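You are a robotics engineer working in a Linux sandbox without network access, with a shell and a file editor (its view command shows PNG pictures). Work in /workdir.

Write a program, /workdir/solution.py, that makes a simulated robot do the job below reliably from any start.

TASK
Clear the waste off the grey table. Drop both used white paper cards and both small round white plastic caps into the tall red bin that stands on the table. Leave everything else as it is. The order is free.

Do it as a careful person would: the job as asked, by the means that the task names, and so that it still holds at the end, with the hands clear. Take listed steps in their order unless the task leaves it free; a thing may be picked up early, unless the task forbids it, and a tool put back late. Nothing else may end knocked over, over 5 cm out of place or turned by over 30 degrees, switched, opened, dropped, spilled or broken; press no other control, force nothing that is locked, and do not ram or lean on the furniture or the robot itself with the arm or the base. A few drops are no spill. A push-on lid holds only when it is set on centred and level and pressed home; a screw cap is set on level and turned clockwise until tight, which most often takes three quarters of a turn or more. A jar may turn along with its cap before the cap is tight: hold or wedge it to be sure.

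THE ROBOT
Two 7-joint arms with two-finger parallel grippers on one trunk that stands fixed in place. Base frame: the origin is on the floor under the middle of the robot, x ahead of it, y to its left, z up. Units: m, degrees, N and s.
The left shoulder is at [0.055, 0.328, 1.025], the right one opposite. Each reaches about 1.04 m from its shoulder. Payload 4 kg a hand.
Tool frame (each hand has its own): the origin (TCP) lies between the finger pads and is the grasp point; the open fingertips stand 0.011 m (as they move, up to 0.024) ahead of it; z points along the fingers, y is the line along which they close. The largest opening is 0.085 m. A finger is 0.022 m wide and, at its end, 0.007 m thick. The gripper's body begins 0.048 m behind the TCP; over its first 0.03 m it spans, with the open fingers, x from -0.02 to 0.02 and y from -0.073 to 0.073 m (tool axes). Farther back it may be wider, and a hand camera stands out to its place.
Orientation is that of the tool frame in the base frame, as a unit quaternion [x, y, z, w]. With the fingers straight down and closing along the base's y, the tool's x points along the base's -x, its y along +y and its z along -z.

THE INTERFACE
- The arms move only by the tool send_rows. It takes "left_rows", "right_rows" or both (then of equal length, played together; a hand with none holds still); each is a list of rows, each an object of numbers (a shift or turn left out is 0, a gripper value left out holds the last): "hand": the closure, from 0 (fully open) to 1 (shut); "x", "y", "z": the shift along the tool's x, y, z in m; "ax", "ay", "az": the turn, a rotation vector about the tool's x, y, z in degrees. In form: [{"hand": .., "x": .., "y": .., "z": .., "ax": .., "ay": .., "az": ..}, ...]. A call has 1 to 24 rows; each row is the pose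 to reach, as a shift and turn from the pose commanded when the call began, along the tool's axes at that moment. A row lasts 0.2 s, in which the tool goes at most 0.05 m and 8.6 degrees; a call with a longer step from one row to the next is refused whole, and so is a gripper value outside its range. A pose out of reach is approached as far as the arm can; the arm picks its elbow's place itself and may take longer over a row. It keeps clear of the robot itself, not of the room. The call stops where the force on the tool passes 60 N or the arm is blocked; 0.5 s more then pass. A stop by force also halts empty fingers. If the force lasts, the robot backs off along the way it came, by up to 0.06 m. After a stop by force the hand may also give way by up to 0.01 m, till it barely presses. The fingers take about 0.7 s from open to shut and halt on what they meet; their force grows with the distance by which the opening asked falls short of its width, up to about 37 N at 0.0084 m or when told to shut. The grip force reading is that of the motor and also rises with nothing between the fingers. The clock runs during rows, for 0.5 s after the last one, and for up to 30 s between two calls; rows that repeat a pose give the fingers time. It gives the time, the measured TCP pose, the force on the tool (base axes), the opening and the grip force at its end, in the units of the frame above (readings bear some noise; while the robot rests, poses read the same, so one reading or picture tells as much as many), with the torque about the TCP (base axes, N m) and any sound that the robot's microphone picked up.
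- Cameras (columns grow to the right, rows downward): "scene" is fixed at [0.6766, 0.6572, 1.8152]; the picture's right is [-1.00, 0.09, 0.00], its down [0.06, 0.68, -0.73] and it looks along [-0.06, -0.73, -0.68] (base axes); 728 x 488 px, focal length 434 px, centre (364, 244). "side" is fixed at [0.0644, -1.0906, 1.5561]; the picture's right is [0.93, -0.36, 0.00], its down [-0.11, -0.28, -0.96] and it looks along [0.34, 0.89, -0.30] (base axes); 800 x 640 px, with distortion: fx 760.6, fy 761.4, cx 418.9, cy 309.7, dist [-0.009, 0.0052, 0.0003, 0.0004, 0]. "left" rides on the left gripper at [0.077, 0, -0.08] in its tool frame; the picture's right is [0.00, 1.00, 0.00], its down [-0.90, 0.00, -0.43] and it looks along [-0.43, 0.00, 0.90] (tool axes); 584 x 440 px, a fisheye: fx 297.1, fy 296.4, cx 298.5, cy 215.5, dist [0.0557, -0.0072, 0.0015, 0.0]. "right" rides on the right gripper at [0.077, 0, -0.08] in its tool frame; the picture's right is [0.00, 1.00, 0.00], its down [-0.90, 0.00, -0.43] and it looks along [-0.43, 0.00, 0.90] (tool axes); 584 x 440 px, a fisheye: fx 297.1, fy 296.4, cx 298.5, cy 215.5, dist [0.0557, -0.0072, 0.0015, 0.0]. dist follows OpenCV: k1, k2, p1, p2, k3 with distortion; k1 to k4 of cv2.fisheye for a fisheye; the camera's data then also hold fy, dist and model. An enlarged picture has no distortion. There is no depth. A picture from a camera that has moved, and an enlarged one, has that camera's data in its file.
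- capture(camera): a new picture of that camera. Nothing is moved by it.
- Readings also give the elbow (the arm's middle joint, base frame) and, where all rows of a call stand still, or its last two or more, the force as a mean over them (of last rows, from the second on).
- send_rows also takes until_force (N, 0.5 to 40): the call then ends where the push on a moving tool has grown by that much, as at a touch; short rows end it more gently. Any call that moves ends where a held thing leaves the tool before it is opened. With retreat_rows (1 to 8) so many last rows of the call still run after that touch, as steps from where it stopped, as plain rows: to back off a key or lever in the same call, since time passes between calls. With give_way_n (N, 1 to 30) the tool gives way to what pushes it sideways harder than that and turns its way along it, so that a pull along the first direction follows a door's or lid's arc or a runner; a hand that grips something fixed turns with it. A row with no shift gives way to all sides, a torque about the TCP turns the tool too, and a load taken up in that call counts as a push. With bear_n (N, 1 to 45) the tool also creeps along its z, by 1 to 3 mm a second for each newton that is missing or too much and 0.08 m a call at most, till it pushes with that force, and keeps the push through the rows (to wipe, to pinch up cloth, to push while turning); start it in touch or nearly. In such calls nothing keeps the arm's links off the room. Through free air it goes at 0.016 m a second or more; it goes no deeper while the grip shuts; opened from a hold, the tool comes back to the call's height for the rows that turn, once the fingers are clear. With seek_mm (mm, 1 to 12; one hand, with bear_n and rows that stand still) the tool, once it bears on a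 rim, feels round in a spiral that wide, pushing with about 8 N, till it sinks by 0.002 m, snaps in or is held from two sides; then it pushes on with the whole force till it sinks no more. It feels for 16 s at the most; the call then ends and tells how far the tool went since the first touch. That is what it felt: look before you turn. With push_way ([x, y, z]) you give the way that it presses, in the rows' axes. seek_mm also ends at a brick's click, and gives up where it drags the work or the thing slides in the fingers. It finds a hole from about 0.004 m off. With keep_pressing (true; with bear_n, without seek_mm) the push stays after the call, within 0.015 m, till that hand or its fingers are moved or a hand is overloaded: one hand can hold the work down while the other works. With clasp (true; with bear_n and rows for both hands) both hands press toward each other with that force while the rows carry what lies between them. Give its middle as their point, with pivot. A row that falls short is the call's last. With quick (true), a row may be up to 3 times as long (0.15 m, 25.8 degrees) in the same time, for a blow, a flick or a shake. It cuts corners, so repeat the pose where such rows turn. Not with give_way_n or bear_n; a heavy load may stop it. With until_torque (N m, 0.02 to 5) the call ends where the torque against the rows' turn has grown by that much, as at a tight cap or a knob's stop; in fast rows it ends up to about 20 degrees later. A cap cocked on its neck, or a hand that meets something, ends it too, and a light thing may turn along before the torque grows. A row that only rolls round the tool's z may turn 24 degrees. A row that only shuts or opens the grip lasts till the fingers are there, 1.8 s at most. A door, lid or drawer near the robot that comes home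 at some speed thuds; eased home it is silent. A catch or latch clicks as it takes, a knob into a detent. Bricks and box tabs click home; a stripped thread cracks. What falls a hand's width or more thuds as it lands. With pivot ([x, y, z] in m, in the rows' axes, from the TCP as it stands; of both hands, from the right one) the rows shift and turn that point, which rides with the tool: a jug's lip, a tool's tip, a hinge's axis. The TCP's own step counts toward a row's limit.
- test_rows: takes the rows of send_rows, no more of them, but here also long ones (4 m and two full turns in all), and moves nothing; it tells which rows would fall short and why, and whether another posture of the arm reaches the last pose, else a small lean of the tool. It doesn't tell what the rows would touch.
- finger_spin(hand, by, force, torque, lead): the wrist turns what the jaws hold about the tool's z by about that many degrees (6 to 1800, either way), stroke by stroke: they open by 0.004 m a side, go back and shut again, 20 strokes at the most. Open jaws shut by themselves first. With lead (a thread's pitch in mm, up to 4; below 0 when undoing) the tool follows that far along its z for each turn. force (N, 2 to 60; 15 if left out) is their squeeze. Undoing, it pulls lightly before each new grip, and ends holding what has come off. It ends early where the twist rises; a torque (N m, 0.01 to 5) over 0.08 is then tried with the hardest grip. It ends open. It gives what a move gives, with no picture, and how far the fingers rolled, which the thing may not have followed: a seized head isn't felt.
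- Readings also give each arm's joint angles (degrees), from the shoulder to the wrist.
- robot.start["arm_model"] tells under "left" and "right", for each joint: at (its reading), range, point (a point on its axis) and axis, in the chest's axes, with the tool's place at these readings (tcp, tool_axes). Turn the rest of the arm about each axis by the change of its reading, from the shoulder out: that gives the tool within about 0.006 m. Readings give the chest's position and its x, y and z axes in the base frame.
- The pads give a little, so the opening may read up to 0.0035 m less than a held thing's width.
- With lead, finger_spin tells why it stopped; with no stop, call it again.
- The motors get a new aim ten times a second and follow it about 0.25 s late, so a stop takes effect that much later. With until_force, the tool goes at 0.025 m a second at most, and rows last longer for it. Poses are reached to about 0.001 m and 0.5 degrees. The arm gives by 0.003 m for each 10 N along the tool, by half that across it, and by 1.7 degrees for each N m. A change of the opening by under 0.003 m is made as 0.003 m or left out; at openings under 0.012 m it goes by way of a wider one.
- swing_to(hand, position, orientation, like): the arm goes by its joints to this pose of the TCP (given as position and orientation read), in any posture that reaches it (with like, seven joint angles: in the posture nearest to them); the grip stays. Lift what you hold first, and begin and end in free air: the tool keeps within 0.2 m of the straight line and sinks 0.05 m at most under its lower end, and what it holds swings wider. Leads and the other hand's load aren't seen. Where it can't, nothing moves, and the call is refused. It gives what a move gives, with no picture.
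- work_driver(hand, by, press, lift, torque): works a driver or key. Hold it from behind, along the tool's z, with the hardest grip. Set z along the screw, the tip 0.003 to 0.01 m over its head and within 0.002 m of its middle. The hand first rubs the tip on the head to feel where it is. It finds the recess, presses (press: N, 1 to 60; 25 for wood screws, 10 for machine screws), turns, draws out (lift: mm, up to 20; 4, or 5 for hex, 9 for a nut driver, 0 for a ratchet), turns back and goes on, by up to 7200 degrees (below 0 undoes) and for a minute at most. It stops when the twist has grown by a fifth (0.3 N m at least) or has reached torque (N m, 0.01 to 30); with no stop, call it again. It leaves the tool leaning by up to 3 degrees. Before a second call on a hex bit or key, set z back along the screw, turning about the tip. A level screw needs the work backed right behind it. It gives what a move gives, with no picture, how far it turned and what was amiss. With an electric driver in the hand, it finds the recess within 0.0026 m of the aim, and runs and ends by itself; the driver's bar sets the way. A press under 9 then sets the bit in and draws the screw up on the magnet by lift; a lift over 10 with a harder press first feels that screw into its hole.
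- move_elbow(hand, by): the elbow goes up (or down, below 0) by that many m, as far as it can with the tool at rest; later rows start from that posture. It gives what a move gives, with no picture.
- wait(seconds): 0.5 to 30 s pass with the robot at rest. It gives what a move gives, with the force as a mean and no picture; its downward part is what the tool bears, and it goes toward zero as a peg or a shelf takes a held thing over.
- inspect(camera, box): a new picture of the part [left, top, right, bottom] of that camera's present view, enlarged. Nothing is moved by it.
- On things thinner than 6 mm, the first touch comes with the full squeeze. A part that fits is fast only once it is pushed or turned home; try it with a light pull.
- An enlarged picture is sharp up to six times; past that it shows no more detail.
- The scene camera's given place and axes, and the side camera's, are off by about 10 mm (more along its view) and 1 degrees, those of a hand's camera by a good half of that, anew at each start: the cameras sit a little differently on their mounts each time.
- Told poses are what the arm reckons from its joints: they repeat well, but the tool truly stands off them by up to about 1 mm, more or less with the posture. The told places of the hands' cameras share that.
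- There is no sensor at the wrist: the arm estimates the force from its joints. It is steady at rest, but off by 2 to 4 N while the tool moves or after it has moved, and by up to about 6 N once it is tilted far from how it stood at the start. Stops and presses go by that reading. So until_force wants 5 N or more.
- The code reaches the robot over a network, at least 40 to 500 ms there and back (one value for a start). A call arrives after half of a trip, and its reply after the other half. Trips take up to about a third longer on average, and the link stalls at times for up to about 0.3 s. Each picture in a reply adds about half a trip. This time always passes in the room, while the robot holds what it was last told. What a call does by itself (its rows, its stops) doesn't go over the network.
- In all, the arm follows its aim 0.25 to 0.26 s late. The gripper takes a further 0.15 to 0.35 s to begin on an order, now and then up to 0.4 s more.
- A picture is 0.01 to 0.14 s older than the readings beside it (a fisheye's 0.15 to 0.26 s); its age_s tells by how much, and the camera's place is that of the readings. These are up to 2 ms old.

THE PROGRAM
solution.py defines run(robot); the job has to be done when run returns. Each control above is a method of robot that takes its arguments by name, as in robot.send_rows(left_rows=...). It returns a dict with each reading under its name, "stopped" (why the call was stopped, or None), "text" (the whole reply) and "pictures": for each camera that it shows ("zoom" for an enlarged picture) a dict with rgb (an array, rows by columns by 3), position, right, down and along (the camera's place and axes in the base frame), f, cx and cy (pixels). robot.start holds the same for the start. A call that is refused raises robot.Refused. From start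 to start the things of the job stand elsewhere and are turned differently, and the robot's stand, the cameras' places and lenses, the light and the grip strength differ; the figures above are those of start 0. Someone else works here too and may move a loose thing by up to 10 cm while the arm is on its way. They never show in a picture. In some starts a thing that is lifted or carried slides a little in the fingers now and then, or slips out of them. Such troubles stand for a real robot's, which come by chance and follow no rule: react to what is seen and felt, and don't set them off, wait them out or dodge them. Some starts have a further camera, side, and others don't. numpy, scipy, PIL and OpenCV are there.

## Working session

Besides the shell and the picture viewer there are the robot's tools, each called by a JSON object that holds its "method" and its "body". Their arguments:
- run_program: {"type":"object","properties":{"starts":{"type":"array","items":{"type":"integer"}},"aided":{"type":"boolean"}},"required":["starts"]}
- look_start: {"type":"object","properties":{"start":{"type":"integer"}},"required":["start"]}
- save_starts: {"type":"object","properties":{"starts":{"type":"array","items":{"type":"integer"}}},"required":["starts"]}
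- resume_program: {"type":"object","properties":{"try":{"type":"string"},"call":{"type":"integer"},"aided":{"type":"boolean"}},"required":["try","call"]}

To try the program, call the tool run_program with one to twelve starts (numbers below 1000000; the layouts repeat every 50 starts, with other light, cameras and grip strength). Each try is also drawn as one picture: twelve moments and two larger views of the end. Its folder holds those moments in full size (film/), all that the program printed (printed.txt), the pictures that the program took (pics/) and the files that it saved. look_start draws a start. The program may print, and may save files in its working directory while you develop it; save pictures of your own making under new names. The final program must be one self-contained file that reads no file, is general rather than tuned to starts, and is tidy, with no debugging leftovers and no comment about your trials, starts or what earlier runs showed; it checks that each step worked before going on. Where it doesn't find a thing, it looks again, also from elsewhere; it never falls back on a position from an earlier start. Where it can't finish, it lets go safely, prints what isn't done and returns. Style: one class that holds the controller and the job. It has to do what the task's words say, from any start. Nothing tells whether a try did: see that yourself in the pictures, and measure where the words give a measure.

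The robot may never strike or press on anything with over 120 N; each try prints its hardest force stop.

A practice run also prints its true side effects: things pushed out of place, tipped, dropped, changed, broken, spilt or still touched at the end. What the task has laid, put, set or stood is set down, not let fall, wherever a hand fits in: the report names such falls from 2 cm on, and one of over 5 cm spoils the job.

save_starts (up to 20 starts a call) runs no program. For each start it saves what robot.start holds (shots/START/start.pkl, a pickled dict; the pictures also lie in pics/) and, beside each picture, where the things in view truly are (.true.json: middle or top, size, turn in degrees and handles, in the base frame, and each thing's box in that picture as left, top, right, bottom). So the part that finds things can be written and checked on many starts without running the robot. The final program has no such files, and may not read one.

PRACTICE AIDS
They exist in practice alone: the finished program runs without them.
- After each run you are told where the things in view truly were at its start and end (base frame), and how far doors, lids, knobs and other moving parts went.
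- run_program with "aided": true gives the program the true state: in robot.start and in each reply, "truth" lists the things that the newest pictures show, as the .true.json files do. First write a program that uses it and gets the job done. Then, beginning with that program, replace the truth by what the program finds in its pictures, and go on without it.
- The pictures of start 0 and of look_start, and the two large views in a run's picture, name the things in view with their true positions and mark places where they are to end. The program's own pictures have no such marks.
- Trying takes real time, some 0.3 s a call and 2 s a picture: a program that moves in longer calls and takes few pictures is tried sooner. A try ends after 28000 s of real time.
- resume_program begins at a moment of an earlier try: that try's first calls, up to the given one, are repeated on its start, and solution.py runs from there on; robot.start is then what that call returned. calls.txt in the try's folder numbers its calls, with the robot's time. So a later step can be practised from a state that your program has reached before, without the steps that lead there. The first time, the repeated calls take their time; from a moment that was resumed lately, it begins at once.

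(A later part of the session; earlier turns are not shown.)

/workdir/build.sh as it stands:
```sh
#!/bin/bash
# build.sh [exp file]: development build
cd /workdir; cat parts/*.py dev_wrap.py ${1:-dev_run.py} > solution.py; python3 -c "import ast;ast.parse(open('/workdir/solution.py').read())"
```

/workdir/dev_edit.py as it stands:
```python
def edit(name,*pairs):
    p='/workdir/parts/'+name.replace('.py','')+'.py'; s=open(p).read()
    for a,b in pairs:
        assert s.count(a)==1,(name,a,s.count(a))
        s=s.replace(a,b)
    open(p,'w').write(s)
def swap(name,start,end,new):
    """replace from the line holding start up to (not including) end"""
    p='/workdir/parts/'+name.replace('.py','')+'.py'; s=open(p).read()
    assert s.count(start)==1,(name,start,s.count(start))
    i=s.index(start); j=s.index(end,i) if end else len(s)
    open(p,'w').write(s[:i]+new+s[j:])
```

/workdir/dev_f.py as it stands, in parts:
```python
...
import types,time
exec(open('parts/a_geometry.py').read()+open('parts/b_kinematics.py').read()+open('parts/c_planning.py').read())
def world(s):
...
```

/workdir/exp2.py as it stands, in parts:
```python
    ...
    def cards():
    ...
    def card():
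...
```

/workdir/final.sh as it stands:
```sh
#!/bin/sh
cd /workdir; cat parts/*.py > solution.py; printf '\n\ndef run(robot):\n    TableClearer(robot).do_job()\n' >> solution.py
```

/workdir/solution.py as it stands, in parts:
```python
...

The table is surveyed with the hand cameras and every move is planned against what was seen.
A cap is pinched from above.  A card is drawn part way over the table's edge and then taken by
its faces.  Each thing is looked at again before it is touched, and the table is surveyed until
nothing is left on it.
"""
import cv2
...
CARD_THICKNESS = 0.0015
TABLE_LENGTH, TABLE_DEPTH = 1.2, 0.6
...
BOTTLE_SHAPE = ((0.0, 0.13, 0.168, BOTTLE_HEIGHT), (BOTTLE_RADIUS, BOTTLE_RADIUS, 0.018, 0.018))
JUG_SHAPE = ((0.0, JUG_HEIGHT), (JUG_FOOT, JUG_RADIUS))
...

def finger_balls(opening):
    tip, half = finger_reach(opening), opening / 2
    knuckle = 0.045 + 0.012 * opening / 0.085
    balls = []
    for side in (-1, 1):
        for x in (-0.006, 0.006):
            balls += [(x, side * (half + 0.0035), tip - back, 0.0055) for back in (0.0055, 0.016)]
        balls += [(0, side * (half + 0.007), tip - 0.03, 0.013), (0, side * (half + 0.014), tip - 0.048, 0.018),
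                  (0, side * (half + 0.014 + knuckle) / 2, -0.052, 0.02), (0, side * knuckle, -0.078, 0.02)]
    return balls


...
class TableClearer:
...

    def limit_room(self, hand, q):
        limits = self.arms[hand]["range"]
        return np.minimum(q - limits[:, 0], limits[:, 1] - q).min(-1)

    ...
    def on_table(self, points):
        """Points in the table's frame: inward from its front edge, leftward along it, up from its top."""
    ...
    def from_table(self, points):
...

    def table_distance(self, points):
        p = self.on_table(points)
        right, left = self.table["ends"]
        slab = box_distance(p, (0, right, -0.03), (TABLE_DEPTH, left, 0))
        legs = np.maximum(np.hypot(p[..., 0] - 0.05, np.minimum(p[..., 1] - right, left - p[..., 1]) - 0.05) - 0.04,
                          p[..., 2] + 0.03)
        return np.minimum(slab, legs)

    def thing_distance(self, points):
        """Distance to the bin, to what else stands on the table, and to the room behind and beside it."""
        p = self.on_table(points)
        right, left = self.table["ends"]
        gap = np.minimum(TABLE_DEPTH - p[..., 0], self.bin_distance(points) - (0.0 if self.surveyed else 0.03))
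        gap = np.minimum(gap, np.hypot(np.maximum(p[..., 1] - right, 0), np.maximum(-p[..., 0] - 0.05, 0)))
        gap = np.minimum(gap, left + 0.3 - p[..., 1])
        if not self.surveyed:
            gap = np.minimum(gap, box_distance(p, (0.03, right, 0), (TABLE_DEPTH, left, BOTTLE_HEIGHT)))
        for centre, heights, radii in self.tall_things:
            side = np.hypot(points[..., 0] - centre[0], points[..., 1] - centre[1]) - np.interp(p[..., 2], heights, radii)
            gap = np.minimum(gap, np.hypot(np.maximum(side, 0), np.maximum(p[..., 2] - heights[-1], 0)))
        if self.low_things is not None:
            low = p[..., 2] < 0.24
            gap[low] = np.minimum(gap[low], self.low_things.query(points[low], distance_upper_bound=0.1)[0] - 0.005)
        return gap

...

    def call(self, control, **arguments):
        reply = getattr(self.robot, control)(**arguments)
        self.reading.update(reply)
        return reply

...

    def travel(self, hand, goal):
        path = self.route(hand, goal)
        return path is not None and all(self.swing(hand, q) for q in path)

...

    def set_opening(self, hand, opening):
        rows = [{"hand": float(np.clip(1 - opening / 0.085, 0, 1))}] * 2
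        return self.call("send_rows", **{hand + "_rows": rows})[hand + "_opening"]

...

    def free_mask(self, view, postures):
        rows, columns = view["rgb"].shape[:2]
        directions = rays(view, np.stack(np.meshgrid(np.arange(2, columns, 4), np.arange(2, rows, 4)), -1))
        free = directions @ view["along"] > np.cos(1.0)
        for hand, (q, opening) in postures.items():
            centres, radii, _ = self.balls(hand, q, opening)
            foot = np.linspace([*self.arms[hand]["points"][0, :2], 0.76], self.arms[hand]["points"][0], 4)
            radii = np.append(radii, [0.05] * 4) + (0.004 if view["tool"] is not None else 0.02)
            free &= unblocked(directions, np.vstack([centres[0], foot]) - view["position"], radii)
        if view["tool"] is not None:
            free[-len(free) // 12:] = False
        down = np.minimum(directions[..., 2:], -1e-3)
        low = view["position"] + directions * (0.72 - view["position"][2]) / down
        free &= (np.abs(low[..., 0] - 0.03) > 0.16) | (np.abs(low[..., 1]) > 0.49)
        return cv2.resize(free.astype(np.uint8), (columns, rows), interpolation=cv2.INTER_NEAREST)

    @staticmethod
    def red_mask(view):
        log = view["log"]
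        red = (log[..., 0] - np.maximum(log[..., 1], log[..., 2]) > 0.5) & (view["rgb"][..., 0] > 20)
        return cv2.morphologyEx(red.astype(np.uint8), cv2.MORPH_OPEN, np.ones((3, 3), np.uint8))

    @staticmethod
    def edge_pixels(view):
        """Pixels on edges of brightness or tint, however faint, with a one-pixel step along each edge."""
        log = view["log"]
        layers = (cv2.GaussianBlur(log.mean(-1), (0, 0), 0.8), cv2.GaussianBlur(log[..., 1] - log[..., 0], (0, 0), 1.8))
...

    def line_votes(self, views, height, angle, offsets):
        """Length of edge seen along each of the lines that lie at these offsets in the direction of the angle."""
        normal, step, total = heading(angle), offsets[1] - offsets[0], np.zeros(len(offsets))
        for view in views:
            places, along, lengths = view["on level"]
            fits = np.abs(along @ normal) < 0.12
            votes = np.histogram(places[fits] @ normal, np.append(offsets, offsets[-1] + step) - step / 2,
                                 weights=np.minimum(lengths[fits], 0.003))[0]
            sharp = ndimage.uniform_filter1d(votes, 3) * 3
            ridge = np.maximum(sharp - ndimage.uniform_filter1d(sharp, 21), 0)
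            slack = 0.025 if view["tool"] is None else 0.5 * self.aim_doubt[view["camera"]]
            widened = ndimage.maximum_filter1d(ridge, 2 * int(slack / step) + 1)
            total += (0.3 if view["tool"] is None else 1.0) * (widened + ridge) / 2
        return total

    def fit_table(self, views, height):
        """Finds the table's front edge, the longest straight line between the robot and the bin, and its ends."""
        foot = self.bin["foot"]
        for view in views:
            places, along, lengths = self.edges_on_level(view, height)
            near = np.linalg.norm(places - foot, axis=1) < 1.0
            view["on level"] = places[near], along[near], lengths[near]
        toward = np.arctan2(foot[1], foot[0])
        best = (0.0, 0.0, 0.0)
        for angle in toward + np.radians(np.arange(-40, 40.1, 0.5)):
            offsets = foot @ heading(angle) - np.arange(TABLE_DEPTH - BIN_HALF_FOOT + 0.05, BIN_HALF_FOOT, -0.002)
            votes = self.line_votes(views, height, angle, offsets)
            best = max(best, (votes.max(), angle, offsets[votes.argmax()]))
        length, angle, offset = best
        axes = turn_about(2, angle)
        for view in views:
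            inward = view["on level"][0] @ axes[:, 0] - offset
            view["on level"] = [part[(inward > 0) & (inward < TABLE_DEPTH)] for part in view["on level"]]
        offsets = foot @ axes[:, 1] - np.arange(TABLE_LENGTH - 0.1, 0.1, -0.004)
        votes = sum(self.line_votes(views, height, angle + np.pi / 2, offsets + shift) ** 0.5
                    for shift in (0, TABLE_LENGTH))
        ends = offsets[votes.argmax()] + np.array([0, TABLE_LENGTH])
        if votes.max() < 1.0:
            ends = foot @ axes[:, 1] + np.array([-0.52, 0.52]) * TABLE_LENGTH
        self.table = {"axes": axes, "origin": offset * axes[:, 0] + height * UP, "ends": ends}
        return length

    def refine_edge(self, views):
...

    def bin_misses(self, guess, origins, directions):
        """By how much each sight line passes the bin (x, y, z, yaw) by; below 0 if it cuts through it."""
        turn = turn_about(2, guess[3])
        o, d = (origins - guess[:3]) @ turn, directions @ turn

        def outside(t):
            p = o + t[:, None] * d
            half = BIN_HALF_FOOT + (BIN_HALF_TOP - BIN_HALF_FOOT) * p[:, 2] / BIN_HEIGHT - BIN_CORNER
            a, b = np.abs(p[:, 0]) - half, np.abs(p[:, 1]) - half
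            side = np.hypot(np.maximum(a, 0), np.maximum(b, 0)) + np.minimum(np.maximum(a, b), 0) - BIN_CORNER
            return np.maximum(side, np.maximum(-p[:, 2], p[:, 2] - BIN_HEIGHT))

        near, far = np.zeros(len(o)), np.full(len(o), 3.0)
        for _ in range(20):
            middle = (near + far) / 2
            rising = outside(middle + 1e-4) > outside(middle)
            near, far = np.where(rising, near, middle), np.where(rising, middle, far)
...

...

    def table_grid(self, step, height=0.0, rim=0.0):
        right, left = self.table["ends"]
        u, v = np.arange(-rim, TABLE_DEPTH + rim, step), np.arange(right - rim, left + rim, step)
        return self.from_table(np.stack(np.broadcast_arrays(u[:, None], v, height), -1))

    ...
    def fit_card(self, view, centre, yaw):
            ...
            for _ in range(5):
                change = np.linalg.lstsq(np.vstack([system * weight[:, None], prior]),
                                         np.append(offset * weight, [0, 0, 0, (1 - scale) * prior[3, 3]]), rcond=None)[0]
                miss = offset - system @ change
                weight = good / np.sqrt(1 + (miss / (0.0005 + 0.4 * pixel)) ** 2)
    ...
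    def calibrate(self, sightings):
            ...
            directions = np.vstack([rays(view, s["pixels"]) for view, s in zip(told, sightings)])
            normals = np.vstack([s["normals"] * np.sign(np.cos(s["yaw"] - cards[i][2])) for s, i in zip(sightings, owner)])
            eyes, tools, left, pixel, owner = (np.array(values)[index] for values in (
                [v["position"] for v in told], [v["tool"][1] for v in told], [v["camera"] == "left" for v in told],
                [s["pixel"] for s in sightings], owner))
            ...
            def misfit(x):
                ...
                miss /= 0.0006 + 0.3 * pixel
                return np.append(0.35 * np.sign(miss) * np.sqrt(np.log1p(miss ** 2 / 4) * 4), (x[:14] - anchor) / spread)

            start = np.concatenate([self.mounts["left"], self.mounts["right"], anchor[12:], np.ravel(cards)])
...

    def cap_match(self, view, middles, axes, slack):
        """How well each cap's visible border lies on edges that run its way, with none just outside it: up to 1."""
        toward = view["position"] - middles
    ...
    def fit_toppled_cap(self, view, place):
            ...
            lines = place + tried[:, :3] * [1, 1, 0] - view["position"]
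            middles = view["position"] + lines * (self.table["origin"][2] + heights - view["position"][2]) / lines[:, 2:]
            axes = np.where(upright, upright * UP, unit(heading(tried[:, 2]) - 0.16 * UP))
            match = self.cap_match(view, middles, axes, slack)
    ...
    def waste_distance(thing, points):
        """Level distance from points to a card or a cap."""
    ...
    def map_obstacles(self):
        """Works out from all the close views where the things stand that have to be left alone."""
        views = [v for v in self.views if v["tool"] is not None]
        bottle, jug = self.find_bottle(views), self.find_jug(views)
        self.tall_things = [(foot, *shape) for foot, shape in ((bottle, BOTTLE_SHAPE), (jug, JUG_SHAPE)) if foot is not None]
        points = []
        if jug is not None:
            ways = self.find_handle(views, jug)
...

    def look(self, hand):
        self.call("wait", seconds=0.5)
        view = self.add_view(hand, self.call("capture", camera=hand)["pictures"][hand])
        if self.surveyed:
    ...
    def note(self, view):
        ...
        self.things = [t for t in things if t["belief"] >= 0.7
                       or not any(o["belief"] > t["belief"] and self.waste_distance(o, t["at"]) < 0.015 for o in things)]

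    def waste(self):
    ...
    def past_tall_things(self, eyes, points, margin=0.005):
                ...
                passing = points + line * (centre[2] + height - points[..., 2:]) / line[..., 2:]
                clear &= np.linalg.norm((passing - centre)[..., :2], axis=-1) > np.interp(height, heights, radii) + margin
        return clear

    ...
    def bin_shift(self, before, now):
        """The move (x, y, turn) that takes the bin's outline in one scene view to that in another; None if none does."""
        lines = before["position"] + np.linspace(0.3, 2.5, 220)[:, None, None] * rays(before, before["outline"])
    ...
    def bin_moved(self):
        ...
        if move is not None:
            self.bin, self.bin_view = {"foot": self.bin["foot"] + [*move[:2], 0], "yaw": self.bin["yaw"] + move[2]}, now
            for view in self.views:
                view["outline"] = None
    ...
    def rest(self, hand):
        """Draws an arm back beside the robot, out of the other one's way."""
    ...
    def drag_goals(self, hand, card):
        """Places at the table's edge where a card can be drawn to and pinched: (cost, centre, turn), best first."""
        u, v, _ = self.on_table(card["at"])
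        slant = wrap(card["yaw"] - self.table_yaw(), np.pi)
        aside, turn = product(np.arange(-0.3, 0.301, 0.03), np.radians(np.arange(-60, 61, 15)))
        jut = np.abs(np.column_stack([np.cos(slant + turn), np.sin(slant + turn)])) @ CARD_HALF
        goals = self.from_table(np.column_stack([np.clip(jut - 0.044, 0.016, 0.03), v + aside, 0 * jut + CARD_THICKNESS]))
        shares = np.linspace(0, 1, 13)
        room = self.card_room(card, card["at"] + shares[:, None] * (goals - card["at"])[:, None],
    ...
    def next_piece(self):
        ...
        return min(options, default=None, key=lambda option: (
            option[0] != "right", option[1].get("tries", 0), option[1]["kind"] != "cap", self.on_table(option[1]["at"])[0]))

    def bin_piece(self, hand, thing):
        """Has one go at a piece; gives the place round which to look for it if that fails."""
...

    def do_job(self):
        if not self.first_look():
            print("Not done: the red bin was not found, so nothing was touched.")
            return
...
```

```bash
cd /workdir && python - <<'E'
from dev_edit import *
edit('c_planning',('''            side = np.hypot(points[..., 0] - centre[0], points[..., 1] - centre[1]) - np.interp(p[..., 2], heights, radii)
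''','''            side = np.hypot(points[..., 0] - centre[0], points[..., 1] - centre[1])
            side -= np.interp(p[..., 2], heights, radii)
'''),('''    def table_distance(self, points):
''','''    def table_distance(self, points):
        """Distance to the table's top and to its two front legs."""
'''))
edit('f_cards',('''                change = np.linalg.lstsq(np.vstack([system * weight[:, None], prior]),
                                         np.append(offset * weight, [0, 0, 0, (1 - scale) * prior[3, 3]]), rcond=None)[0]
''','''                wanted = np.append(offset * weight, [0, 0, 0, (1 - scale) * prior[3, 3]])
                change = np.linalg.lstsq(np.vstack([system * weight[:, None], prior]), wanted, rcond=None)[0]
'''),('''            normals = np.vstack([s["normals"] * np.sign(np.cos(s["yaw"] - cards[i][2])) for s, i in zip(sightings, owner)])
''','''            normals = np.vstack([s["normals"] * np.sign(np.cos(s["yaw"] - cards[i][2]))
                                 for s, i in zip(sightings, owner)])
'''),('''                return np.append(0.35 * np.sign(miss) * np.sqrt(np.log1p(miss ** 2 / 4) * 4), (x[:14] - anchor) / spread)
''','''                return np.append(0.7 * np.sign(miss) * np.sqrt(np.log1p(miss ** 2 / 4)), (x[:14] - anchor) / spread)
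'''),('''    def table_grid(self, step, height=0.0, rim=0.0):
''','''    def table_grid(self, step, height=0.0, rim=0.0):
        """Points (inward, leftward) that cover the table and a rim round it, at a height above its top."""
'''))
edit('g_things',('''            middles = view["position"] + lines * (self.table["origin"][2] + heights - view["position"][2]) / lines[:, 2:]
''','''            drop = self.table["origin"][2] + heights - view["position"][2]
            middles = view["position"] + lines * drop / lines[:, 2:]
'''),('''        self.tall_things = [(foot, *shape) for foot, shape in ((bottle, BOTTLE_SHAPE), (jug, JUG_SHAPE)) if foot is not None]
''','''        self.tall_things = [(foot, *shape) for foot, shape in ((bottle, BOTTLE_SHAPE), (jug, JUG_SHAPE))
                            if foot is not None]
'''),('''    def cap_match(self, view, middles, axes, slack):
''','''    @staticmethod
    def cap_match(view, middles, axes, slack):
'''),('''        """Works out from all the close views where the things stand that have to be left alone."""''',
'''        """Works out from the close views where the things stand that are to be left alone; True if all are found."""'''))
edit('h_survey',('''                       or not any(o["belief"] > t["belief"] and self.waste_distance(o, t["at"]) < 0.015 for o in things)]
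''','''                       or all(o["belief"] <= t["belief"] or self.waste_distance(o, t["at"]) > 0.015 for o in things)]
'''),('''                clear &= np.linalg.norm((passing - centre)[..., :2], axis=-1) > np.interp(height, heights, radii) + margin
''','''                radius = np.interp(height, heights, radii)
                clear &= np.linalg.norm((passing - centre)[..., :2], axis=-1) > radius + margin
'''),('''        """The move (x, y, turn) that takes the bin's outline in one scene view to that in another; None if none does."""''',
'''        """The move (x, y, turn) that takes the bin's outline in one scene view to that in another, or None."""'''),
('''    def look(self, hand):
''','''    def look(self, hand):
        """Takes a picture with a hand's camera, once the arm has come to rest."""
'''),('''            self.bin, self.bin_view = {"foot": self.bin["foot"] + [*move[:2], 0], "yaw": self.bin["yaw"] + move[2]}, now
''','''            self.bin = {"foot": self.bin["foot"] + [*move[:2], 0], "yaw": self.bin["yaw"] + move[2]}
            self.bin_view = now
'''))
edit('j_cards',('''        goals = self.from_table(np.column_stack([np.clip(jut - 0.044, 0.016, 0.03), v + aside, 0 * jut + CARD_THICKNESS]))
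''','''        inward = np.clip(jut - 0.044, 0.016, 0.03)
        goals = self.from_table(np.column_stack([inward, along + aside, 0 * jut + CARD_THICKNESS]))
'''),('''        u, v, _ = self.on_table(card["at"])
''','''        along = self.on_table(card["at"])[1]
'''))
edit('l_job',('''            option[0] != "right", option[1].get("tries", 0), option[1]["kind"] != "cap", self.on_table(option[1]["at"])[0]))
''','''            option[0] != "right", option[1].get("tries", 0), option[1]["kind"] != "cap",
            self.on_table(option[1]["at"])[0]))
'''),('''    def do_job(self):
''','''    def do_job(self):
        """Surveys the table, clears it, draws the hands back and tells what was and wasn't done."""
'''))
edit('e_seeing',('''    def line_votes(self, views, height, angle, offsets):''','''    def line_votes(self, views, angle, offsets):'''),
('self.line_votes(views, height, angle, offsets)','self.line_votes(views, angle, offsets)'),
('''        votes = sum(self.line_votes(views, height, angle + np.pi / 2, offsets + shift) ** 0.5
                    for shift in (0, TABLE_LENGTH))
''','''        votes = sum(self.line_votes(views, angle + np.pi / 2, offsets + shift) ** 0.5 for shift in (0, TABLE_LENGTH))
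'''),('''    def bin_misses(self, guess, origins, directions):''','''    @staticmethod
    def bin_misses(guess, origins, directions):'''),
('        length, angle, offset = best\n','        _, angle, offset = best\n'),('''"ends": ends}
        return length
''','''"ends": ends}
'''),('''    def free_mask(self, view, postures):
''','''    def free_mask(self, view, postures):
        """The pixels of a view in which neither an arm nor the robot's stand may show."""
'''))
edit('d_motion',('''    def travel(self, hand, goal):
''','''    def travel(self, hand, goal):
        """Goes to a posture by a clear route; False if there is none or the arm didn't get there."""
'''),('''    def call(self, control, **arguments):
''','''    def call(self, control, **arguments):
        """Uses one of the robot's controls and keeps the readings that come back."""
'''),('''    def set_opening(self, hand, opening):
''','''    def set_opening(self, hand, opening):
        """Drives the fingers to an opening; gives the one at which they halt."""
'''))
edit('a_geometry',('''def finger_balls(opening):
''','''def finger_balls(opening):
    """The fingers and their linkage as balls in the tool frame: centre, radius."""
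'''),('''The table is surveyed with the hand cameras and every move is planned against what was seen.
A cap is pinched from above.  A card is drawn part way over the table's edge and then taken by
its faces.  Each thing is looked at again before it is touched, and the table is surveyed until
nothing is left on it.
''','''The table is surveyed with a hand camera and every move is planned against what was seen.
A cap is pinched from above.  A card is drawn part way over the table's edge and then taken by
its faces.  Each piece is looked at again before it is touched, one that is moved or slips is
sought and taken anew, and a last look over the table checks that no waste is left on it.
'''))
edit('b_kinematics',('''    def limit_room(self, hand, q):
''','''    def limit_room(self, hand, q):
        """How far the joint that is nearest to an end of its range is from it."""
'''))
E
grep -n "fit_table" parts/*.py | cut -c1-150; awk 'length>120{print FILENAME": "FNR": "length}' parts/*.py; ./final.sh; python -c "import solution"; tail -82 solution.py
```

```text
parts/e_seeing.py:97:    def fit_table(self, views, height):
parts/h_survey.py:132:        self.fit_table(self.views, self.bin["foot"][2])
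parts/h_survey.py:153:                self.fit_table(self.views, fit[2])

    # ------------------------------------------------------------------ the job

    def use(self, hand):
        """Goes on with this hand, the other one drawn back."""
        if hand != self.hand:
            self.rest(self.hand)
        self.hand = hand

    def next_piece(self):
        """The hand and the piece to go on with, or None: caps before cards, near before far, the right hand first."""
        options = [(hand, thing) for thing in self.waste() for hand in self.arms
                   if thing.get("tries", 0) < MOST_TRIES and hand not in thing.get("barred", ())]
        return min(options, default=None, key=lambda option: (
            option[0] != "right", option[1].get("tries", 0), option[1]["kind"] != "cap",
            self.on_table(option[1]["at"])[0]))

    def bin_piece(self, hand, thing):
        """Has one go at a piece; gives the place round which to look for it if that fails."""
        place = thing["at"]
        self.use(hand)
        self.bin_moved()
        taken = (self.take_cap if thing["kind"] == "cap" else self.take_card)(hand, thing)
        if taken is None:
            thing["barred"] = (*thing.get("barred", ()), hand)
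        elif not taken:
            thing.update(tries=thing.get("tries", 0) + 1, belief=min(thing["belief"], 0.4))
        elif self.bin_load(hand):
            self.binned[thing["kind"]] += 1
            for other in self.things:
                other["barred"] = ()
        elif self.holding(hand):
            self.put_back(hand)
            self.things.append(dict(thing, barred=(*thing.get("barred", ()), hand)))
        else:
            place = self.load_place(hand, self.joints(hand))[0]
        self.loads[hand] = []
        return place

    def look_over(self):
        """Looks over the whole table once more, and with the other hand too if a piece stays missing."""
        for hand in sorted(self.arms, key=lambda hand: hand != self.hand):
            self.use(hand)
            self.search(hand, self.bin["foot"] - 0.15 * self.table["axes"][:, 0], 3, 10)
            if not self.missing():
                return

    def clear_table(self):
        """Bins piece after piece, looks for any that goes missing, and ends with a look over the table."""
        place, worth_seeking = self.bin["foot"], True
        for _ in range(MOST_ROUNDS):
            if self.missing() and worth_seeking:
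                self.search(self.hand, place, 1, 8)
                worth_seeking = not self.missing()
            if not self.next_piece():
                self.look_over()
                worth_seeking = True
            if not self.next_piece():
                return
            place = self.bin_piece(*self.next_piece())

    def do_job(self):
        """Surveys the table, clears it, draws the hands back and tells what was and wasn't done."""
        if not self.first_look():
            print("Not done: the red bin was not found, so nothing was touched.")
            return
        self.rest("left")
        self.survey("right")
        self.feel_table("right")
        self.clear_table()
        self.rest(self.hand)
        for kind, count in self.binned.items():
            left = sum(thing["kind"] == kind for thing in self.waste())
            if left:
                print(f"Not done: {left} {kind}(s) still on the table could not be taken.")
            if count + left < PIECES:
                print(f"Not done: {PIECES - count - left} {kind}(s) could not be found on the table.")
        print(f"Dropped into the bin: {self.binned['card']} cards and {self.binned['cap']} caps.")


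def run(robot):
    TableClearer(robot).do_job()
```

```bash
cd /workdir && ./build.sh
```

```text
(no output)
```

{"method": "run_program", "body": {"starts": [126,127,128,129,150,152]}}

```text
start 126: the program ran to its end; ended at 445 s after 213 calls; force stops 0; side effects: none; picture: runs/033_start126/film.png
truly, at the start (base frame, m): blanking cap middle [0.526, -0.102, 0.85], turned 16.0 degrees; scrap bin middle [0.72, 0.105, 1.05], turned -180.0 degrees; blanking cap middle [0.811, -0.11, 0.85], turned 116.0 degrees; route card middle [0.45, 0.113, 0.841], turned 173.0 degrees; route card middle [0.472, -0.009, 0.841], turned -172.0 degrees; measuring jug middle [0.55, -0.38, 0.912], turned 20.0 degrees; rubber stamp middle [0.55, 0.375, 0.879], turned -90.0 degrees; bottle cap middle [0.72, -0.25, 1.023], turned -90.0 degrees; gear oil bottle middle [0.72, -0.25, 0.934], turned -90.0 degrees; scrap tin middle [0.55, -0.62, 0.865], turned 180.0 degrees; ink pad middle [0.7, 0.355, 0.848], turned -180.0 degrees
truly, at the end (base frame, m): blanking cap middle [0.636, 0.073, 0.854], turned -145.0 degrees; scrap bin middle [0.72, 0.105, 1.05], turned 180.0 degrees; blanking cap middle [0.713, 0.124, 0.854], turned 151.0 degrees; route card middle [0.657, 0.114, 0.864], turned -177.0 degrees; route card middle [0.773, 0.096, 0.845], turned 42.0 degrees
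take_card call=111 t=224 cpu=11.0 [[0.43, 0.142]] -> False 
search call=118 t=246 cpu=3.5  -> None [('card', [0.473, -0.009], 1.3), ('card', [0.43, 0.142], 1.4), ('card', [0.503, -0.038], 1.0)]
take_card call=119 t=246 cpu=0.1 [[0.473, -0.009]] -> None 
take_card call=163 t=341 cpu=2.5 [[0.43, 0.142]] -> False 
search call=168 t=351 cpu=3.2  -> None [('card', [0.431, 0.142], 1.4)]
  [182 swing_to] REFUSED it found no way there; nothing moved
search call=211 t=437 cpu=5.9  -> None []
Dropped into the bin: 2 cards and 2 caps.

start 127: the program ran to its end; ended at 781 s after 310 calls; force stops 0; side effects: none; picture: runs/033_start127/film.png
truly, at the start (base frame, m): blanking cap middle [0.617, -0.171, 0.85], turned 171.0 degrees; scrap bin middle [0.816, 0.0, 1.05], turned -180.0 degrees; blanking cap middle [0.928, -0.221, 0.85], turned 37.0 degrees; route card middle [0.58, 0.109, 0.841], turned 106.0 degrees; route card middle [0.559, -0.062, 0.841], turned -39.0 degrees; measuring jug middle [0.6, -0.43, 0.912], turned 20.0 degrees; rubber stamp middle [0.646, 0.27, 0.879], turned -90.0 degrees; bottle cap middle [0.77, -0.3, 1.023], turned -90.0 degrees
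truly, at the end (base frame, m): blanking cap middle [0.753, -0.361, 0.85], turned -115.0 degrees; scrap bin middle [0.816, 0.0, 1.05], turned 180.0 degrees; blanking cap middle [0.84, 0.011, 0.854], turned 66.0 degrees; route card middle [0.88, 0.0, 0.857], turned 71.0 degrees; route card middle [0.766, -0.027, 0.846], turned 34.0 degrees
  [61 swing_to] t=152 p=[0.625, -0.247, 1.248] F=[-1.9, -0.9, 3.1] op=0.0000 thud stopped (right hand): the held thing left the tool; the commanded pose is now the measured
bin_load call=61 t=152 cpu=3.1  -> False 
search call=97 t=250 cpu=11.7  -> None [('card', [0.581, 0.108], 2.0), ('card', [0.56, -0.065], 2.0), ('cap', [0.927, -0.225], 2.0)]
search call=263 t=646 cpu=15.5  -> None []
search call=308 t=768 cpu=13.7  -> None []
Not done: 1 cap(s) could not be found on the table.
Dropped into the bin: 2 cards and 1 caps.

start 128: the program ran to its end; ended at 1164 s after 480 calls; force stops 0; side effects: none; picture: runs/033_start128/film.png
truly, at the start (base frame, m): blanking cap middle [0.643, -0.255, 0.85], turned 149.0 degrees; scrap bin middle [0.87, -0.056, 1.05], turned 92.0 degrees; blanking cap middle [0.513, -0.23, 0.85], turned -3.0 degrees; route card middle [0.605, 0.127, 0.841], turned -48.0 degrees; route card middle [0.551, -0.036, 0.841], turned 36.0 degrees; measuring jug middle [0.6, -0.43, 0.912], turned 20.0 degrees; rubber stamp middle [0.627, 0.27, 0.879], turned -90.0 degrees; bottle cap middle [0.77, -0.3, 1.023], turned -90.0 degrees
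truly, at the end (base frame, m): blanking cap middle [0.957, 0.026, 0.854], turned 44.0 degrees; scrap bin middle [0.87, -0.056, 1.05], turned 93.0 degrees; blanking cap middle [0.719, -0.141, 0.86], turned 168.0 degrees; route card middle [0.826, 0.001, 0.845], turned -91.0 degrees; route card middle [0.919, -0.006, 0.859], turned -102.0 degrees
  [54 swing_to] t=124 p=[0.575, -0.168, 1.157] F=[-2.7, -2.1, 0.4] op=0.0000 thud stopped (right hand): the held thing left the tool; the commanded pose is now the measured
bin_load call=54 t=124 cpu=1.9  -> False 
search call=91 t=224 cpu=11.6  -> None [('card', [0.552, -0.036], 2.0), ('card', [0.606, 0.127], 2.0), ('cap', [0.642, -0.255], 2.0), ('cap', [0.721, -0.142], 0.4)]
search call=220 t=472 cpu=6.8  -> None [('cap', [0.72, -0.141], 0.8)]
take_cap call=225 t=484 cpu=0.7 [[0.72, -0.141]] -> False 
search call=233 t=504 cpu=5.8  -> None [('cap', [0.719, -0.141], 0.8), ('card', [0.839, -0.367], 0.1)]
take_cap call=239 t=520 cpu=0.9 [[0.719, -0.141]] -> False 
search call=274 t=603 cpu=13.9  -> None [('cap', [0.719, -0.141], 0.4), ('card', [0.839, -0.367], 0.1)]
search call=299 t=674 cpu=11.3  -> None [('cap', [0.719, -0.141], 0.7), ('card', [0.839, -0.367], 0.1)]
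take_cap call=305 t=688 cpu=0.8 [[0.719, -0.141]] -> False 
search call=317 t=721 cpu=8.6  -> None [('cap', [0.72, -0.142], 0.8), ('card', [0.839, -0.367], 0.1)]
take_cap call=323 t=741 cpu=0.9 [[0.72, -0.142]] -> False 
search call=356 t=821 cpu=16.3  -> None [('cap', [0.72, -0.142], 0.4), ('card', [0.839, -0.367], 0.1)]
search call=371 t=864 cpu=11.1  -> None [('cap', [0.719, -0.142], 1.2), ('card', [0.839, -0.367], 0.1), ('card', [0.875, -0.728], 0.1)]
take_cap call=381 t=888 cpu=1.1 [[0.718, -0.142]] -> False 
search call=420 t=985 cpu=17.6  -> None [('cap', [0.718, -0.142], 0.4)]
search call=461 t=1094 cpu=21.0  -> None [('cap', [0.718, -0.142], 0.4)]
search call=478 t=1149 cpu=12.3  -> None [('cap', [0.724, -0.139], 0.8)]
Not done: 1 cap(s) still on the table could not be taken.
Dropped into the bin: 2 cards and 1 caps.

start 129: the program ran to its end; ended at 508 s after 231 calls; force stops 0; side effects: none; picture: runs/033_start129/film.png
truly, at the start (base frame, m): blanking cap middle [0.481, -0.089, 0.85], turned 153.0 degrees; scrap bin middle [0.803, 0.036, 1.05], turned 177.0 degrees; blanking cap middle [0.628, -0.258, 0.85], turned 135.0 degrees; route card middle [0.508, 0.19, 0.841], turned 58.0 degrees; route card middle [0.553, 0.063, 0.841], turned 2.0 degrees; measuring jug middle [0.6, -0.43, 0.912], turned 20.0 degrees; rubber stamp middle [0.6, 0.365, 0.879], turned -90.0 degrees; bottle cap middle [0.77, -0.3, 1.023], turned -90.0 degrees
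truly, at the end (base frame, m): blanking cap middle [0.883, -0.072, 0.854], turned 50.0 degrees; scrap bin middle [0.803, 0.036, 1.05], turned 177.0 degrees; blanking cap middle [0.909, 0.112, 0.854], turned 1.0 degrees; route card middle [0.764, -0.013, 0.845], turned 6.0 degrees; route card middle [0.747, 0.062, 0.845], turned 1.0 degrees
  [51 swing_to] t=124 p=[0.536, -0.147, 1.109] F=[-0.9, -0.4, -0.6] op=0.0000 thud stopped (right hand): the held thing left the tool; the commanded pose is now the measured
bin_load call=51 t=124 cpu=2.8  -> False 
search call=59 t=146 cpu=4.2  -> None [('card', [0.555, 0.062], 2.0), ('card', [0.51, 0.189], 2.0), ('cap', [0.628, -0.259], 2.0), ('cap', [0.58, -0.132], 1.0)]
take_cap call=96 t=222 cpu=3.5 [[0.629, -0.259]] -> False 
search call=229 t=499 cpu=6.0  -> None []
Dropped into the bin: 2 cards and 2 caps.

start 150: the program ran to its end; ended at 439 s after 213 calls; force stops 0; side effects: none; picture: runs/033_start150/film.png
truly, at the start (base frame, m): blanking cap middle [0.522, -0.073, 0.85], turned 92.0 degrees; scrap bin middle [0.752, -0.04, 1.05], turned -85.0 degrees; blanking cap middle [0.477, -0.185, 0.85], turned 50.0 degrees; route card middle [0.46, 0.197, 0.841], turned 31.0 degrees; route card middle [0.532, 0.067, 0.841], turned 87.0 degrees; rubber stamp middle [0.479, 0.32, 0.879], turned -90.0 degrees; measuring jug middle [0.55, -0.38, 0.912], turned 20.0 degrees; bottle cap middle [0.72, -0.25, 1.023], turned -90.0 degrees; ink pad middle [0.629, 0.3, 0.848], turned -180.0 degrees; gear oil bottle middle [0.72, -0.25, 0.934], turned -90.0 degrees; scrap tin middle [0.55, -0.62, 0.865], turned 180.0 degrees
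truly, at the end (base frame, m): blanking cap middle [0.723, -0.072, 0.854], turned -96.0 degrees; scrap bin middle [0.752, -0.04, 1.05], turned -85.0 degrees; blanking cap middle [0.833, 0.054, 0.854], turned 62.0 degrees; route card middle [0.692, -0.009, 0.845], turned 0.0 degrees; route card middle [0.796, 0.013, 0.858], turned 38.0 degrees
search call=210 t=428 cpu=6.2  -> None []
Dropped into the bin: 2 cards and 2 caps.

start 152: the program ran to its end; ended at 409 s after 211 calls; force stops 0; side effects: none; picture: runs/033_start152/film.png
truly, at the start (base frame, m): blanking cap middle [0.426, -0.142, 0.85], turned 138.0 degrees; scrap bin middle [0.799, -0.102, 1.05], turned 86.0 degrees; blanking cap middle [0.484, -0.289, 0.85], turned 10.0 degrees; route card middle [0.448, 0.137, 0.841], turned 121.0 degrees; route card middle [0.572, -0.271, 0.841], turned -94.0 degrees; measuring jug middle [0.55, -0.48, 0.912], turned 20.0 degrees; rubber stamp middle [0.55, 0.258, 0.879], turned -90.0 degrees; bottle cap middle [0.72, -0.35, 1.023], turned -90.0 degrees; gear oil bottle middle [0.72, -0.35, 0.934], turned -90.0 degrees; ink pad middle [0.7, 0.238, 0.848], turned -180.0 degrees
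truly, at the end (base frame, m): blanking cap middle [0.873, -0.005, 0.854], turned 127.0 degrees; scrap bin middle [0.799, -0.102, 1.05], turned 86.0 degrees; blanking cap middle [0.869, -0.066, 0.854], turned 18.0 degrees; route card middle [0.841, -0.118, 0.846], turned -21.0 degrees; route card middle [0.744, -0.151, 0.846], turned -34.0 degrees
take_cap call=43 t=89 cpu=3.2 [[0.425, -0.142]] -> False 
  [120 swing_to] REFUSED it found no way there; nothing moved
  [123 swing_to] REFUSED it found no way there; nothing moved
search call=206 t=392 cpu=5.8  -> None []
Dropped into the bin: 2 cards and 2 caps.
```

{"method": "run_program", "body": {"starts": [154,156,157,158,161,162]}}

```text
start 154: the program ran to its end; ended at 405 s after 209 calls; force stops 0; side effects: none; picture: runs/034_start154/film.png
truly, at the start (base frame, m): blanking cap middle [0.231, -0.644, 0.85], turned 134.0 degrees; scrap bin middle [0.556, -0.697, 1.05], turned 44.0 degrees; blanking cap middle [0.31, -0.733, 0.85], turned -121.0 degrees; route card middle [0.449, -0.375, 0.841], turned -104.0 degrees; route card middle [0.327, -0.518, 0.841], turned -144.0 degrees; measuring jug middle [0.156, -0.764, 0.912], turned -25.0 degrees; gear oil bottle middle [0.368, -0.792, 0.934], turned -135.0 degrees; rusty washer middle [0.005, -0.928, 0.845], turned 135.0 degrees; scrap tin middle [-0.014, -0.933, 0.865], turned 135.0 degrees; rusty washer middle [-0.028, -0.919, 0.845], turned 135.0 degrees
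truly, at the end (base frame, m): blanking cap middle [0.69, -0.689, 0.854], turned -137.0 degrees; scrap bin middle [0.556, -0.697, 1.05], turned 44.0 degrees; blanking cap middle [0.59, -0.712, 0.854], turned -158.0 degrees; route card middle [0.584, -0.727, 0.868], turned 147.0 degrees; route card middle [0.479, -0.705, 0.848], turned -66.0 degrees; measuring jug middle [0.156, -0.764, 0.912], turned -25.0 degrees; bottle cap middle [0.368, -0.792, 1.023], turned -135.0 degrees; gear oil bottle middle [0.368, -0.792, 0.934], turned -135.0 degrees
take_cap call=83 t=165 cpu=1.4 [[0.309, -0.733]] -> False 
search call=208 t=399 cpu=6.7  -> None [('card', [0.412, -0.868], 0.1)]
Dropped into the bin: 2 cards and 2 caps.

start 156: the program ran to its end; ended at 378 s after 195 calls; force stops 0; side effects: none; picture: runs/034_start156/film.png
truly, at the start (base frame, m): blanking cap middle [0.586, -0.263, 0.85], turned 62.0 degrees; scrap bin middle [0.775, -0.033, 1.05], turned 80.0 degrees; blanking cap middle [0.783, -0.388, 0.85], turned -165.0 degrees; route card middle [0.522, 0.15, 0.841], turned -94.0 degrees; route card middle [0.508, -0.033, 0.841], turned 92.0 degrees; measuring jug middle [0.6, -0.43, 0.912], turned 20.0 degrees; rubber stamp middle [0.569, 0.27, 0.879], turned -90.0 degrees; bottle cap middle [0.77, -0.3, 1.023], turned -90.0 degrees
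truly, at the end (base frame, m): blanking cap middle [0.886, -0.026, 0.864], turned -80.0 degrees; scrap bin middle [0.775, -0.033, 1.05], turned 80.0 degrees; blanking cap middle [0.688, 0.008, 0.864], turned -14.0 degrees; route card middle [0.698, -0.083, 0.847], turned -99.0 degrees; route card middle [0.751, -0.08, 0.845], turned 101.0 degrees
search call=192 t=368 cpu=5.9  -> None []
Dropped into the bin: 2 cards and 2 caps.

start 157: the program ran to its end; ended at 393 s after 217 calls; force stops 0; side effects: none; picture: runs/034_start157/film.png
truly, at the start (base frame, m): blanking cap middle [0.547, -0.153, 0.85], turned 178.0 degrees; scrap bin middle [0.832, 0.08, 1.05], turned -87.0 degrees; blanking cap middle [0.806, -0.14, 0.85], turned 4.0 degrees; route card middle [0.559, 0.152, 0.841], turned -125.0 degrees; route card middle [0.607, 0.005, 0.841], turned 77.0 degrees; measuring jug middle [0.6, -0.43, 0.912], turned 20.0 degrees; rubber stamp middle [0.6, 0.361, 0.879], turned -90.0 degrees; bottle cap middle [0.77, -0.3, 1.023], turned -90.0 degrees
truly, at the end (base frame, m): blanking cap middle [0.804, -0.013, 0.854], turned 98.0 degrees; scrap bin middle [0.832, 0.08, 1.05], turned -87.0 degrees; blanking cap middle [0.745, -0.015, 0.864], turned 35.0 degrees; route card middle [0.886, 0.041, 0.845], turned 156.0 degrees; route card middle [0.812, 0.132, 0.845], turned 52.0 degrees
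search call=215 t=386 cpu=5.6  -> None []
Dropped into the bin: 2 cards and 2 caps.

start 158: the program ran to its end; ended at 396 s after 216 calls; force stops 0; side effects: none; picture: runs/034_start158/film.png
truly, at the start (base frame, m): blanking cap middle [0.359, -0.517, 0.85], turned -16.0 degrees; scrap bin middle [0.623, -0.655, 1.05], turned -28.0 degrees; blanking cap middle [0.45, -0.807, 0.85], turned -136.0 degrees; route card middle [0.553, -0.246, 0.841], turned -64.0 degrees; route card middle [0.428, -0.411, 0.841], turned -142.0 degrees; measuring jug middle [0.156, -0.764, 0.912], turned -25.0 degrees; bottle cap middle [0.368, -0.792, 1.023], turned -135.0 degrees; gear oil bottle middle [0.368, -0.792, 0.934], turned -135.0 degrees; rusty washer middle [0.005, -0.928, 0.845], turned 135.0 degrees; scrap tin middle [-0.014, -0.933, 0.865], turned 135.0 degrees; rusty washer middle [-0.028, -0.919, 0.845], turned 135.0 degrees
truly, at the end (base frame, m): blanking cap middle [0.583, -0.693, 0.854], turned 80.0 degrees; scrap bin middle [0.623, -0.655, 1.05], turned -28.0 degrees; blanking cap middle [0.733, -0.601, 0.854], turned 26.0 degrees; route card middle [0.597, -0.64, 0.856], turned -44.0 degrees; route card middle [0.693, -0.642, 0.847], turned 139.0 degrees; measuring jug middle [0.156, -0.764, 0.912], turned -25.0 degrees; bottle cap middle [0.368, -0.792, 1.023], turned -135.0 degrees; gear oil bottle middle [0.368, -0.792, 0.934], turned -135.0 degrees; rusty washer middle [0.005, -0.928, 0.845], turned 135.0 degrees; scrap tin middle [-0.014, -0.933, 0.865], turned 135.0 degrees; rusty washer middle [-0.028, -0.919, 0.845], turned 135.0 degrees
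take_cap call=89 t=171 cpu=1.0 [[0.451, -0.808]] -> False 
search call=215 t=390 cpu=6.4  -> None []
Dropped into the bin: 2 cards and 2 caps.

start 161: the program ran to its end; ended at 669 s after 310 calls; force stops 0; side effects: none; picture: runs/034_start161/film.png
truly, at the start (base frame, m): blanking cap middle [0.195, -0.625, 0.85], turned 53.0 degrees; scrap bin middle [0.564, -0.651, 1.05], turned -44.0 degrees; blanking cap middle [0.456, -0.82, 0.85], turned 126.0 degrees; route card middle [0.306, -0.443, 0.841], turned -138.0 degrees; route card middle [0.296, -0.681, 0.841], turned -56.0 degrees; measuring jug middle [0.156, -0.764, 0.912], turned -25.0 degrees; bottle cap middle [0.368, -0.792, 1.023], turned -135.0 degrees; gear oil bottle middle [0.368, -0.792, 0.934], turned -135.0 degrees; rusty washer middle [0.005, -0.928, 0.845], turned 135.0 degrees; scrap tin middle [-0.014, -0.933, 0.865], turned 135.0 degrees; rusty washer middle [-0.028, -0.919, 0.845], turned 135.0 degrees
truly, at the end (base frame, m): blanking cap middle [0.534, -0.645, 0.864], turned -92.0 degrees; scrap bin middle [0.564, -0.651, 1.05], turned -44.0 degrees; blanking cap middle [0.626, -0.569, 0.864], turned -169.0 degrees; route card middle [0.306, -0.443, 0.841], turned -138.0 degrees; route card middle [0.217, -0.561, 0.841], turned -56.0 degrees; measuring jug middle [0.156, -0.764, 0.912], turned -25.0 degrees; bottle cap middle [0.368, -0.792, 1.023], turned -135.0 degrees; gear oil bottle middle [0.368, -0.792, 0.934], turned -135.0 degrees; scrap tin middle [-0.014, -0.933, 0.865], turned 135.0 degrees
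take_cap call=84 t=161 cpu=0.9 [[0.455, -0.825]] -> False 
search call=88 t=166 cpu=2.2  -> None [('card', [0.293, -0.68], 2.0), ('card', [0.304, -0.443], 2.0), ('cap', [0.455, -0.825], 1.3)]
take_card call=102 t=200 cpu=6.5 [[0.306, -0.443]] -> False 
search call=106 t=205 cpu=3.0  -> None [('card', [0.295, -0.679], 2.0), ('cap', [0.455, -0.825], 1.3), ('card', [0.304, -0.442], 1.4)]
take_card call=131 t=260 cpu=11.0 [[0.218, -0.562]] -> False 
search call=136 t=269 cpu=3.6  -> None [('cap', [0.455, -0.825], 1.3), ('card', [0.306, -0.444], 2.0), ('card', [0.218, -0.562], 1.2)]
take_cap call=142 t=281 cpu=0.7 [[0.475, -0.824]] -> False 
search call=146 t=286 cpu=3.6  -> None [('card', [0.306, -0.444], 2.0), ('card', [0.218, -0.562], 1.2), ('cap', [0.475, -0.824], 1.4)]
take_card call=159 t=318 cpu=4.2 [[0.306, -0.445]] -> False 
search call=163 t=323 cpu=4.0  -> None [('card', [0.217, -0.563], 2.0), ('cap', [0.475, -0.824], 1.4), ('card', [0.306, -0.443], 1.4)]
take_card call=173 t=353 cpu=8.6 [[0.217, -0.562]] -> False 
search call=178 t=363 cpu=4.1  -> None [('cap', [0.475, -0.824], 1.4), ('card', [0.305, -0.443], 2.0), ('card', [0.216, -0.561], 1.4)]
take_card call=221 t=449 cpu=4.0 [[0.306, -0.443]] -> False 
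search call=226 t=462 cpu=4.1  -> None [('card', [0.218, -0.56], 2.0), ('card', [0.306, -0.443], 1.3)]
take_card call=237 t=494 cpu=8.6 [[0.218, -0.562]] -> False 
search call=241 t=500 cpu=4.8  -> None [('card', [0.305, -0.444], 2.0), ('card', [0.218, -0.562], 1.1)]
take_card call=251 t=524 cpu=4.1 [[0.306, -0.445]] -> False 
search call=255 t=530 cpu=4.8  -> None [('card', [0.216, -0.563], 2.0), ('card', [0.304, -0.445], 1.3)]
take_card call=266 t=561 cpu=8.5 [[0.216, -0.562]] -> False 
search call=270 t=568 cpu=4.8  -> None [('card', [0.304, -0.445], 1.8), ('card', [0.216, -0.562], 1.1)]
take_card call=280 t=592 cpu=4.2 [[0.306, -0.445]] -> False 
search call=284 t=597 cpu=5.5  -> None [('card', [0.217, -0.562], 2.0), ('card', [0.307, -0.444], 1.2)]
take_card call=294 t=628 cpu=8.4 [[0.217, -0.561]] -> False 
search call=298 t=633 cpu=5.8  -> None [('card', [0.303, -0.445], 2.0), ('card', [0.214, -0.563], 1.3)]
search call=309 t=661 cpu=8.0  -> None [('card', [0.305, -0.445], 2.0), ('card', [0.214, -0.563], 2.0)]
Not done: 2 card(s) still on the table could not be taken.
Dropped into the bin: 0 cards and 2 caps.

start 162: the program ran to its end; ended at 442 s after 210 calls; force stops 0; side effects: none; picture: runs/034_start162/film.png
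truly, at the start (base frame, m): blanking cap middle [0.269, -0.768, 0.85], turned -66.0 degrees; scrap bin middle [0.501, -0.658, 1.05], turned 135.0 degrees; blanking cap middle [0.25, -0.891, 0.85], turned 126.0 degrees; route card middle [0.378, -0.451, 0.841], turned -44.0 degrees; route card middle [0.271, -0.54, 0.841], turned 120.0 degrees; bottle cap middle [0.332, -0.827, 1.023], turned -135.0 degrees; measuring jug middle [0.12, -0.799, 0.912], turned -25.0 degrees; gear oil bottle middle [0.332, -0.827, 0.934], turned -135.0 degrees
truly, at the end (base frame, m): blanking cap middle [0.515, -0.706, 0.854], turned 71.0 degrees; scrap bin middle [0.501, -0.658, 1.05], turned 135.0 degrees; blanking cap middle [0.573, -0.708, 0.854], turned -27.0 degrees; route card middle [0.478, -0.653, 0.858], turned 89.0 degrees; route card middle [0.492, -0.572, 0.845], turned 52.0 degrees; measuring jug middle [0.12, -0.799, 0.912], turned -25.0 degrees; bottle cap middle [0.332, -0.827, 1.023], turned -135.0 degrees; gear oil bottle middle [0.332, -0.827, 0.934], turned -135.0 degrees; scrap tin middle [-0.049, -0.969, 0.865], turned 135.0 degrees
search call=209 t=436 cpu=5.8  -> None []
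Dropped into the bin: 2 cards and 2 caps.
```

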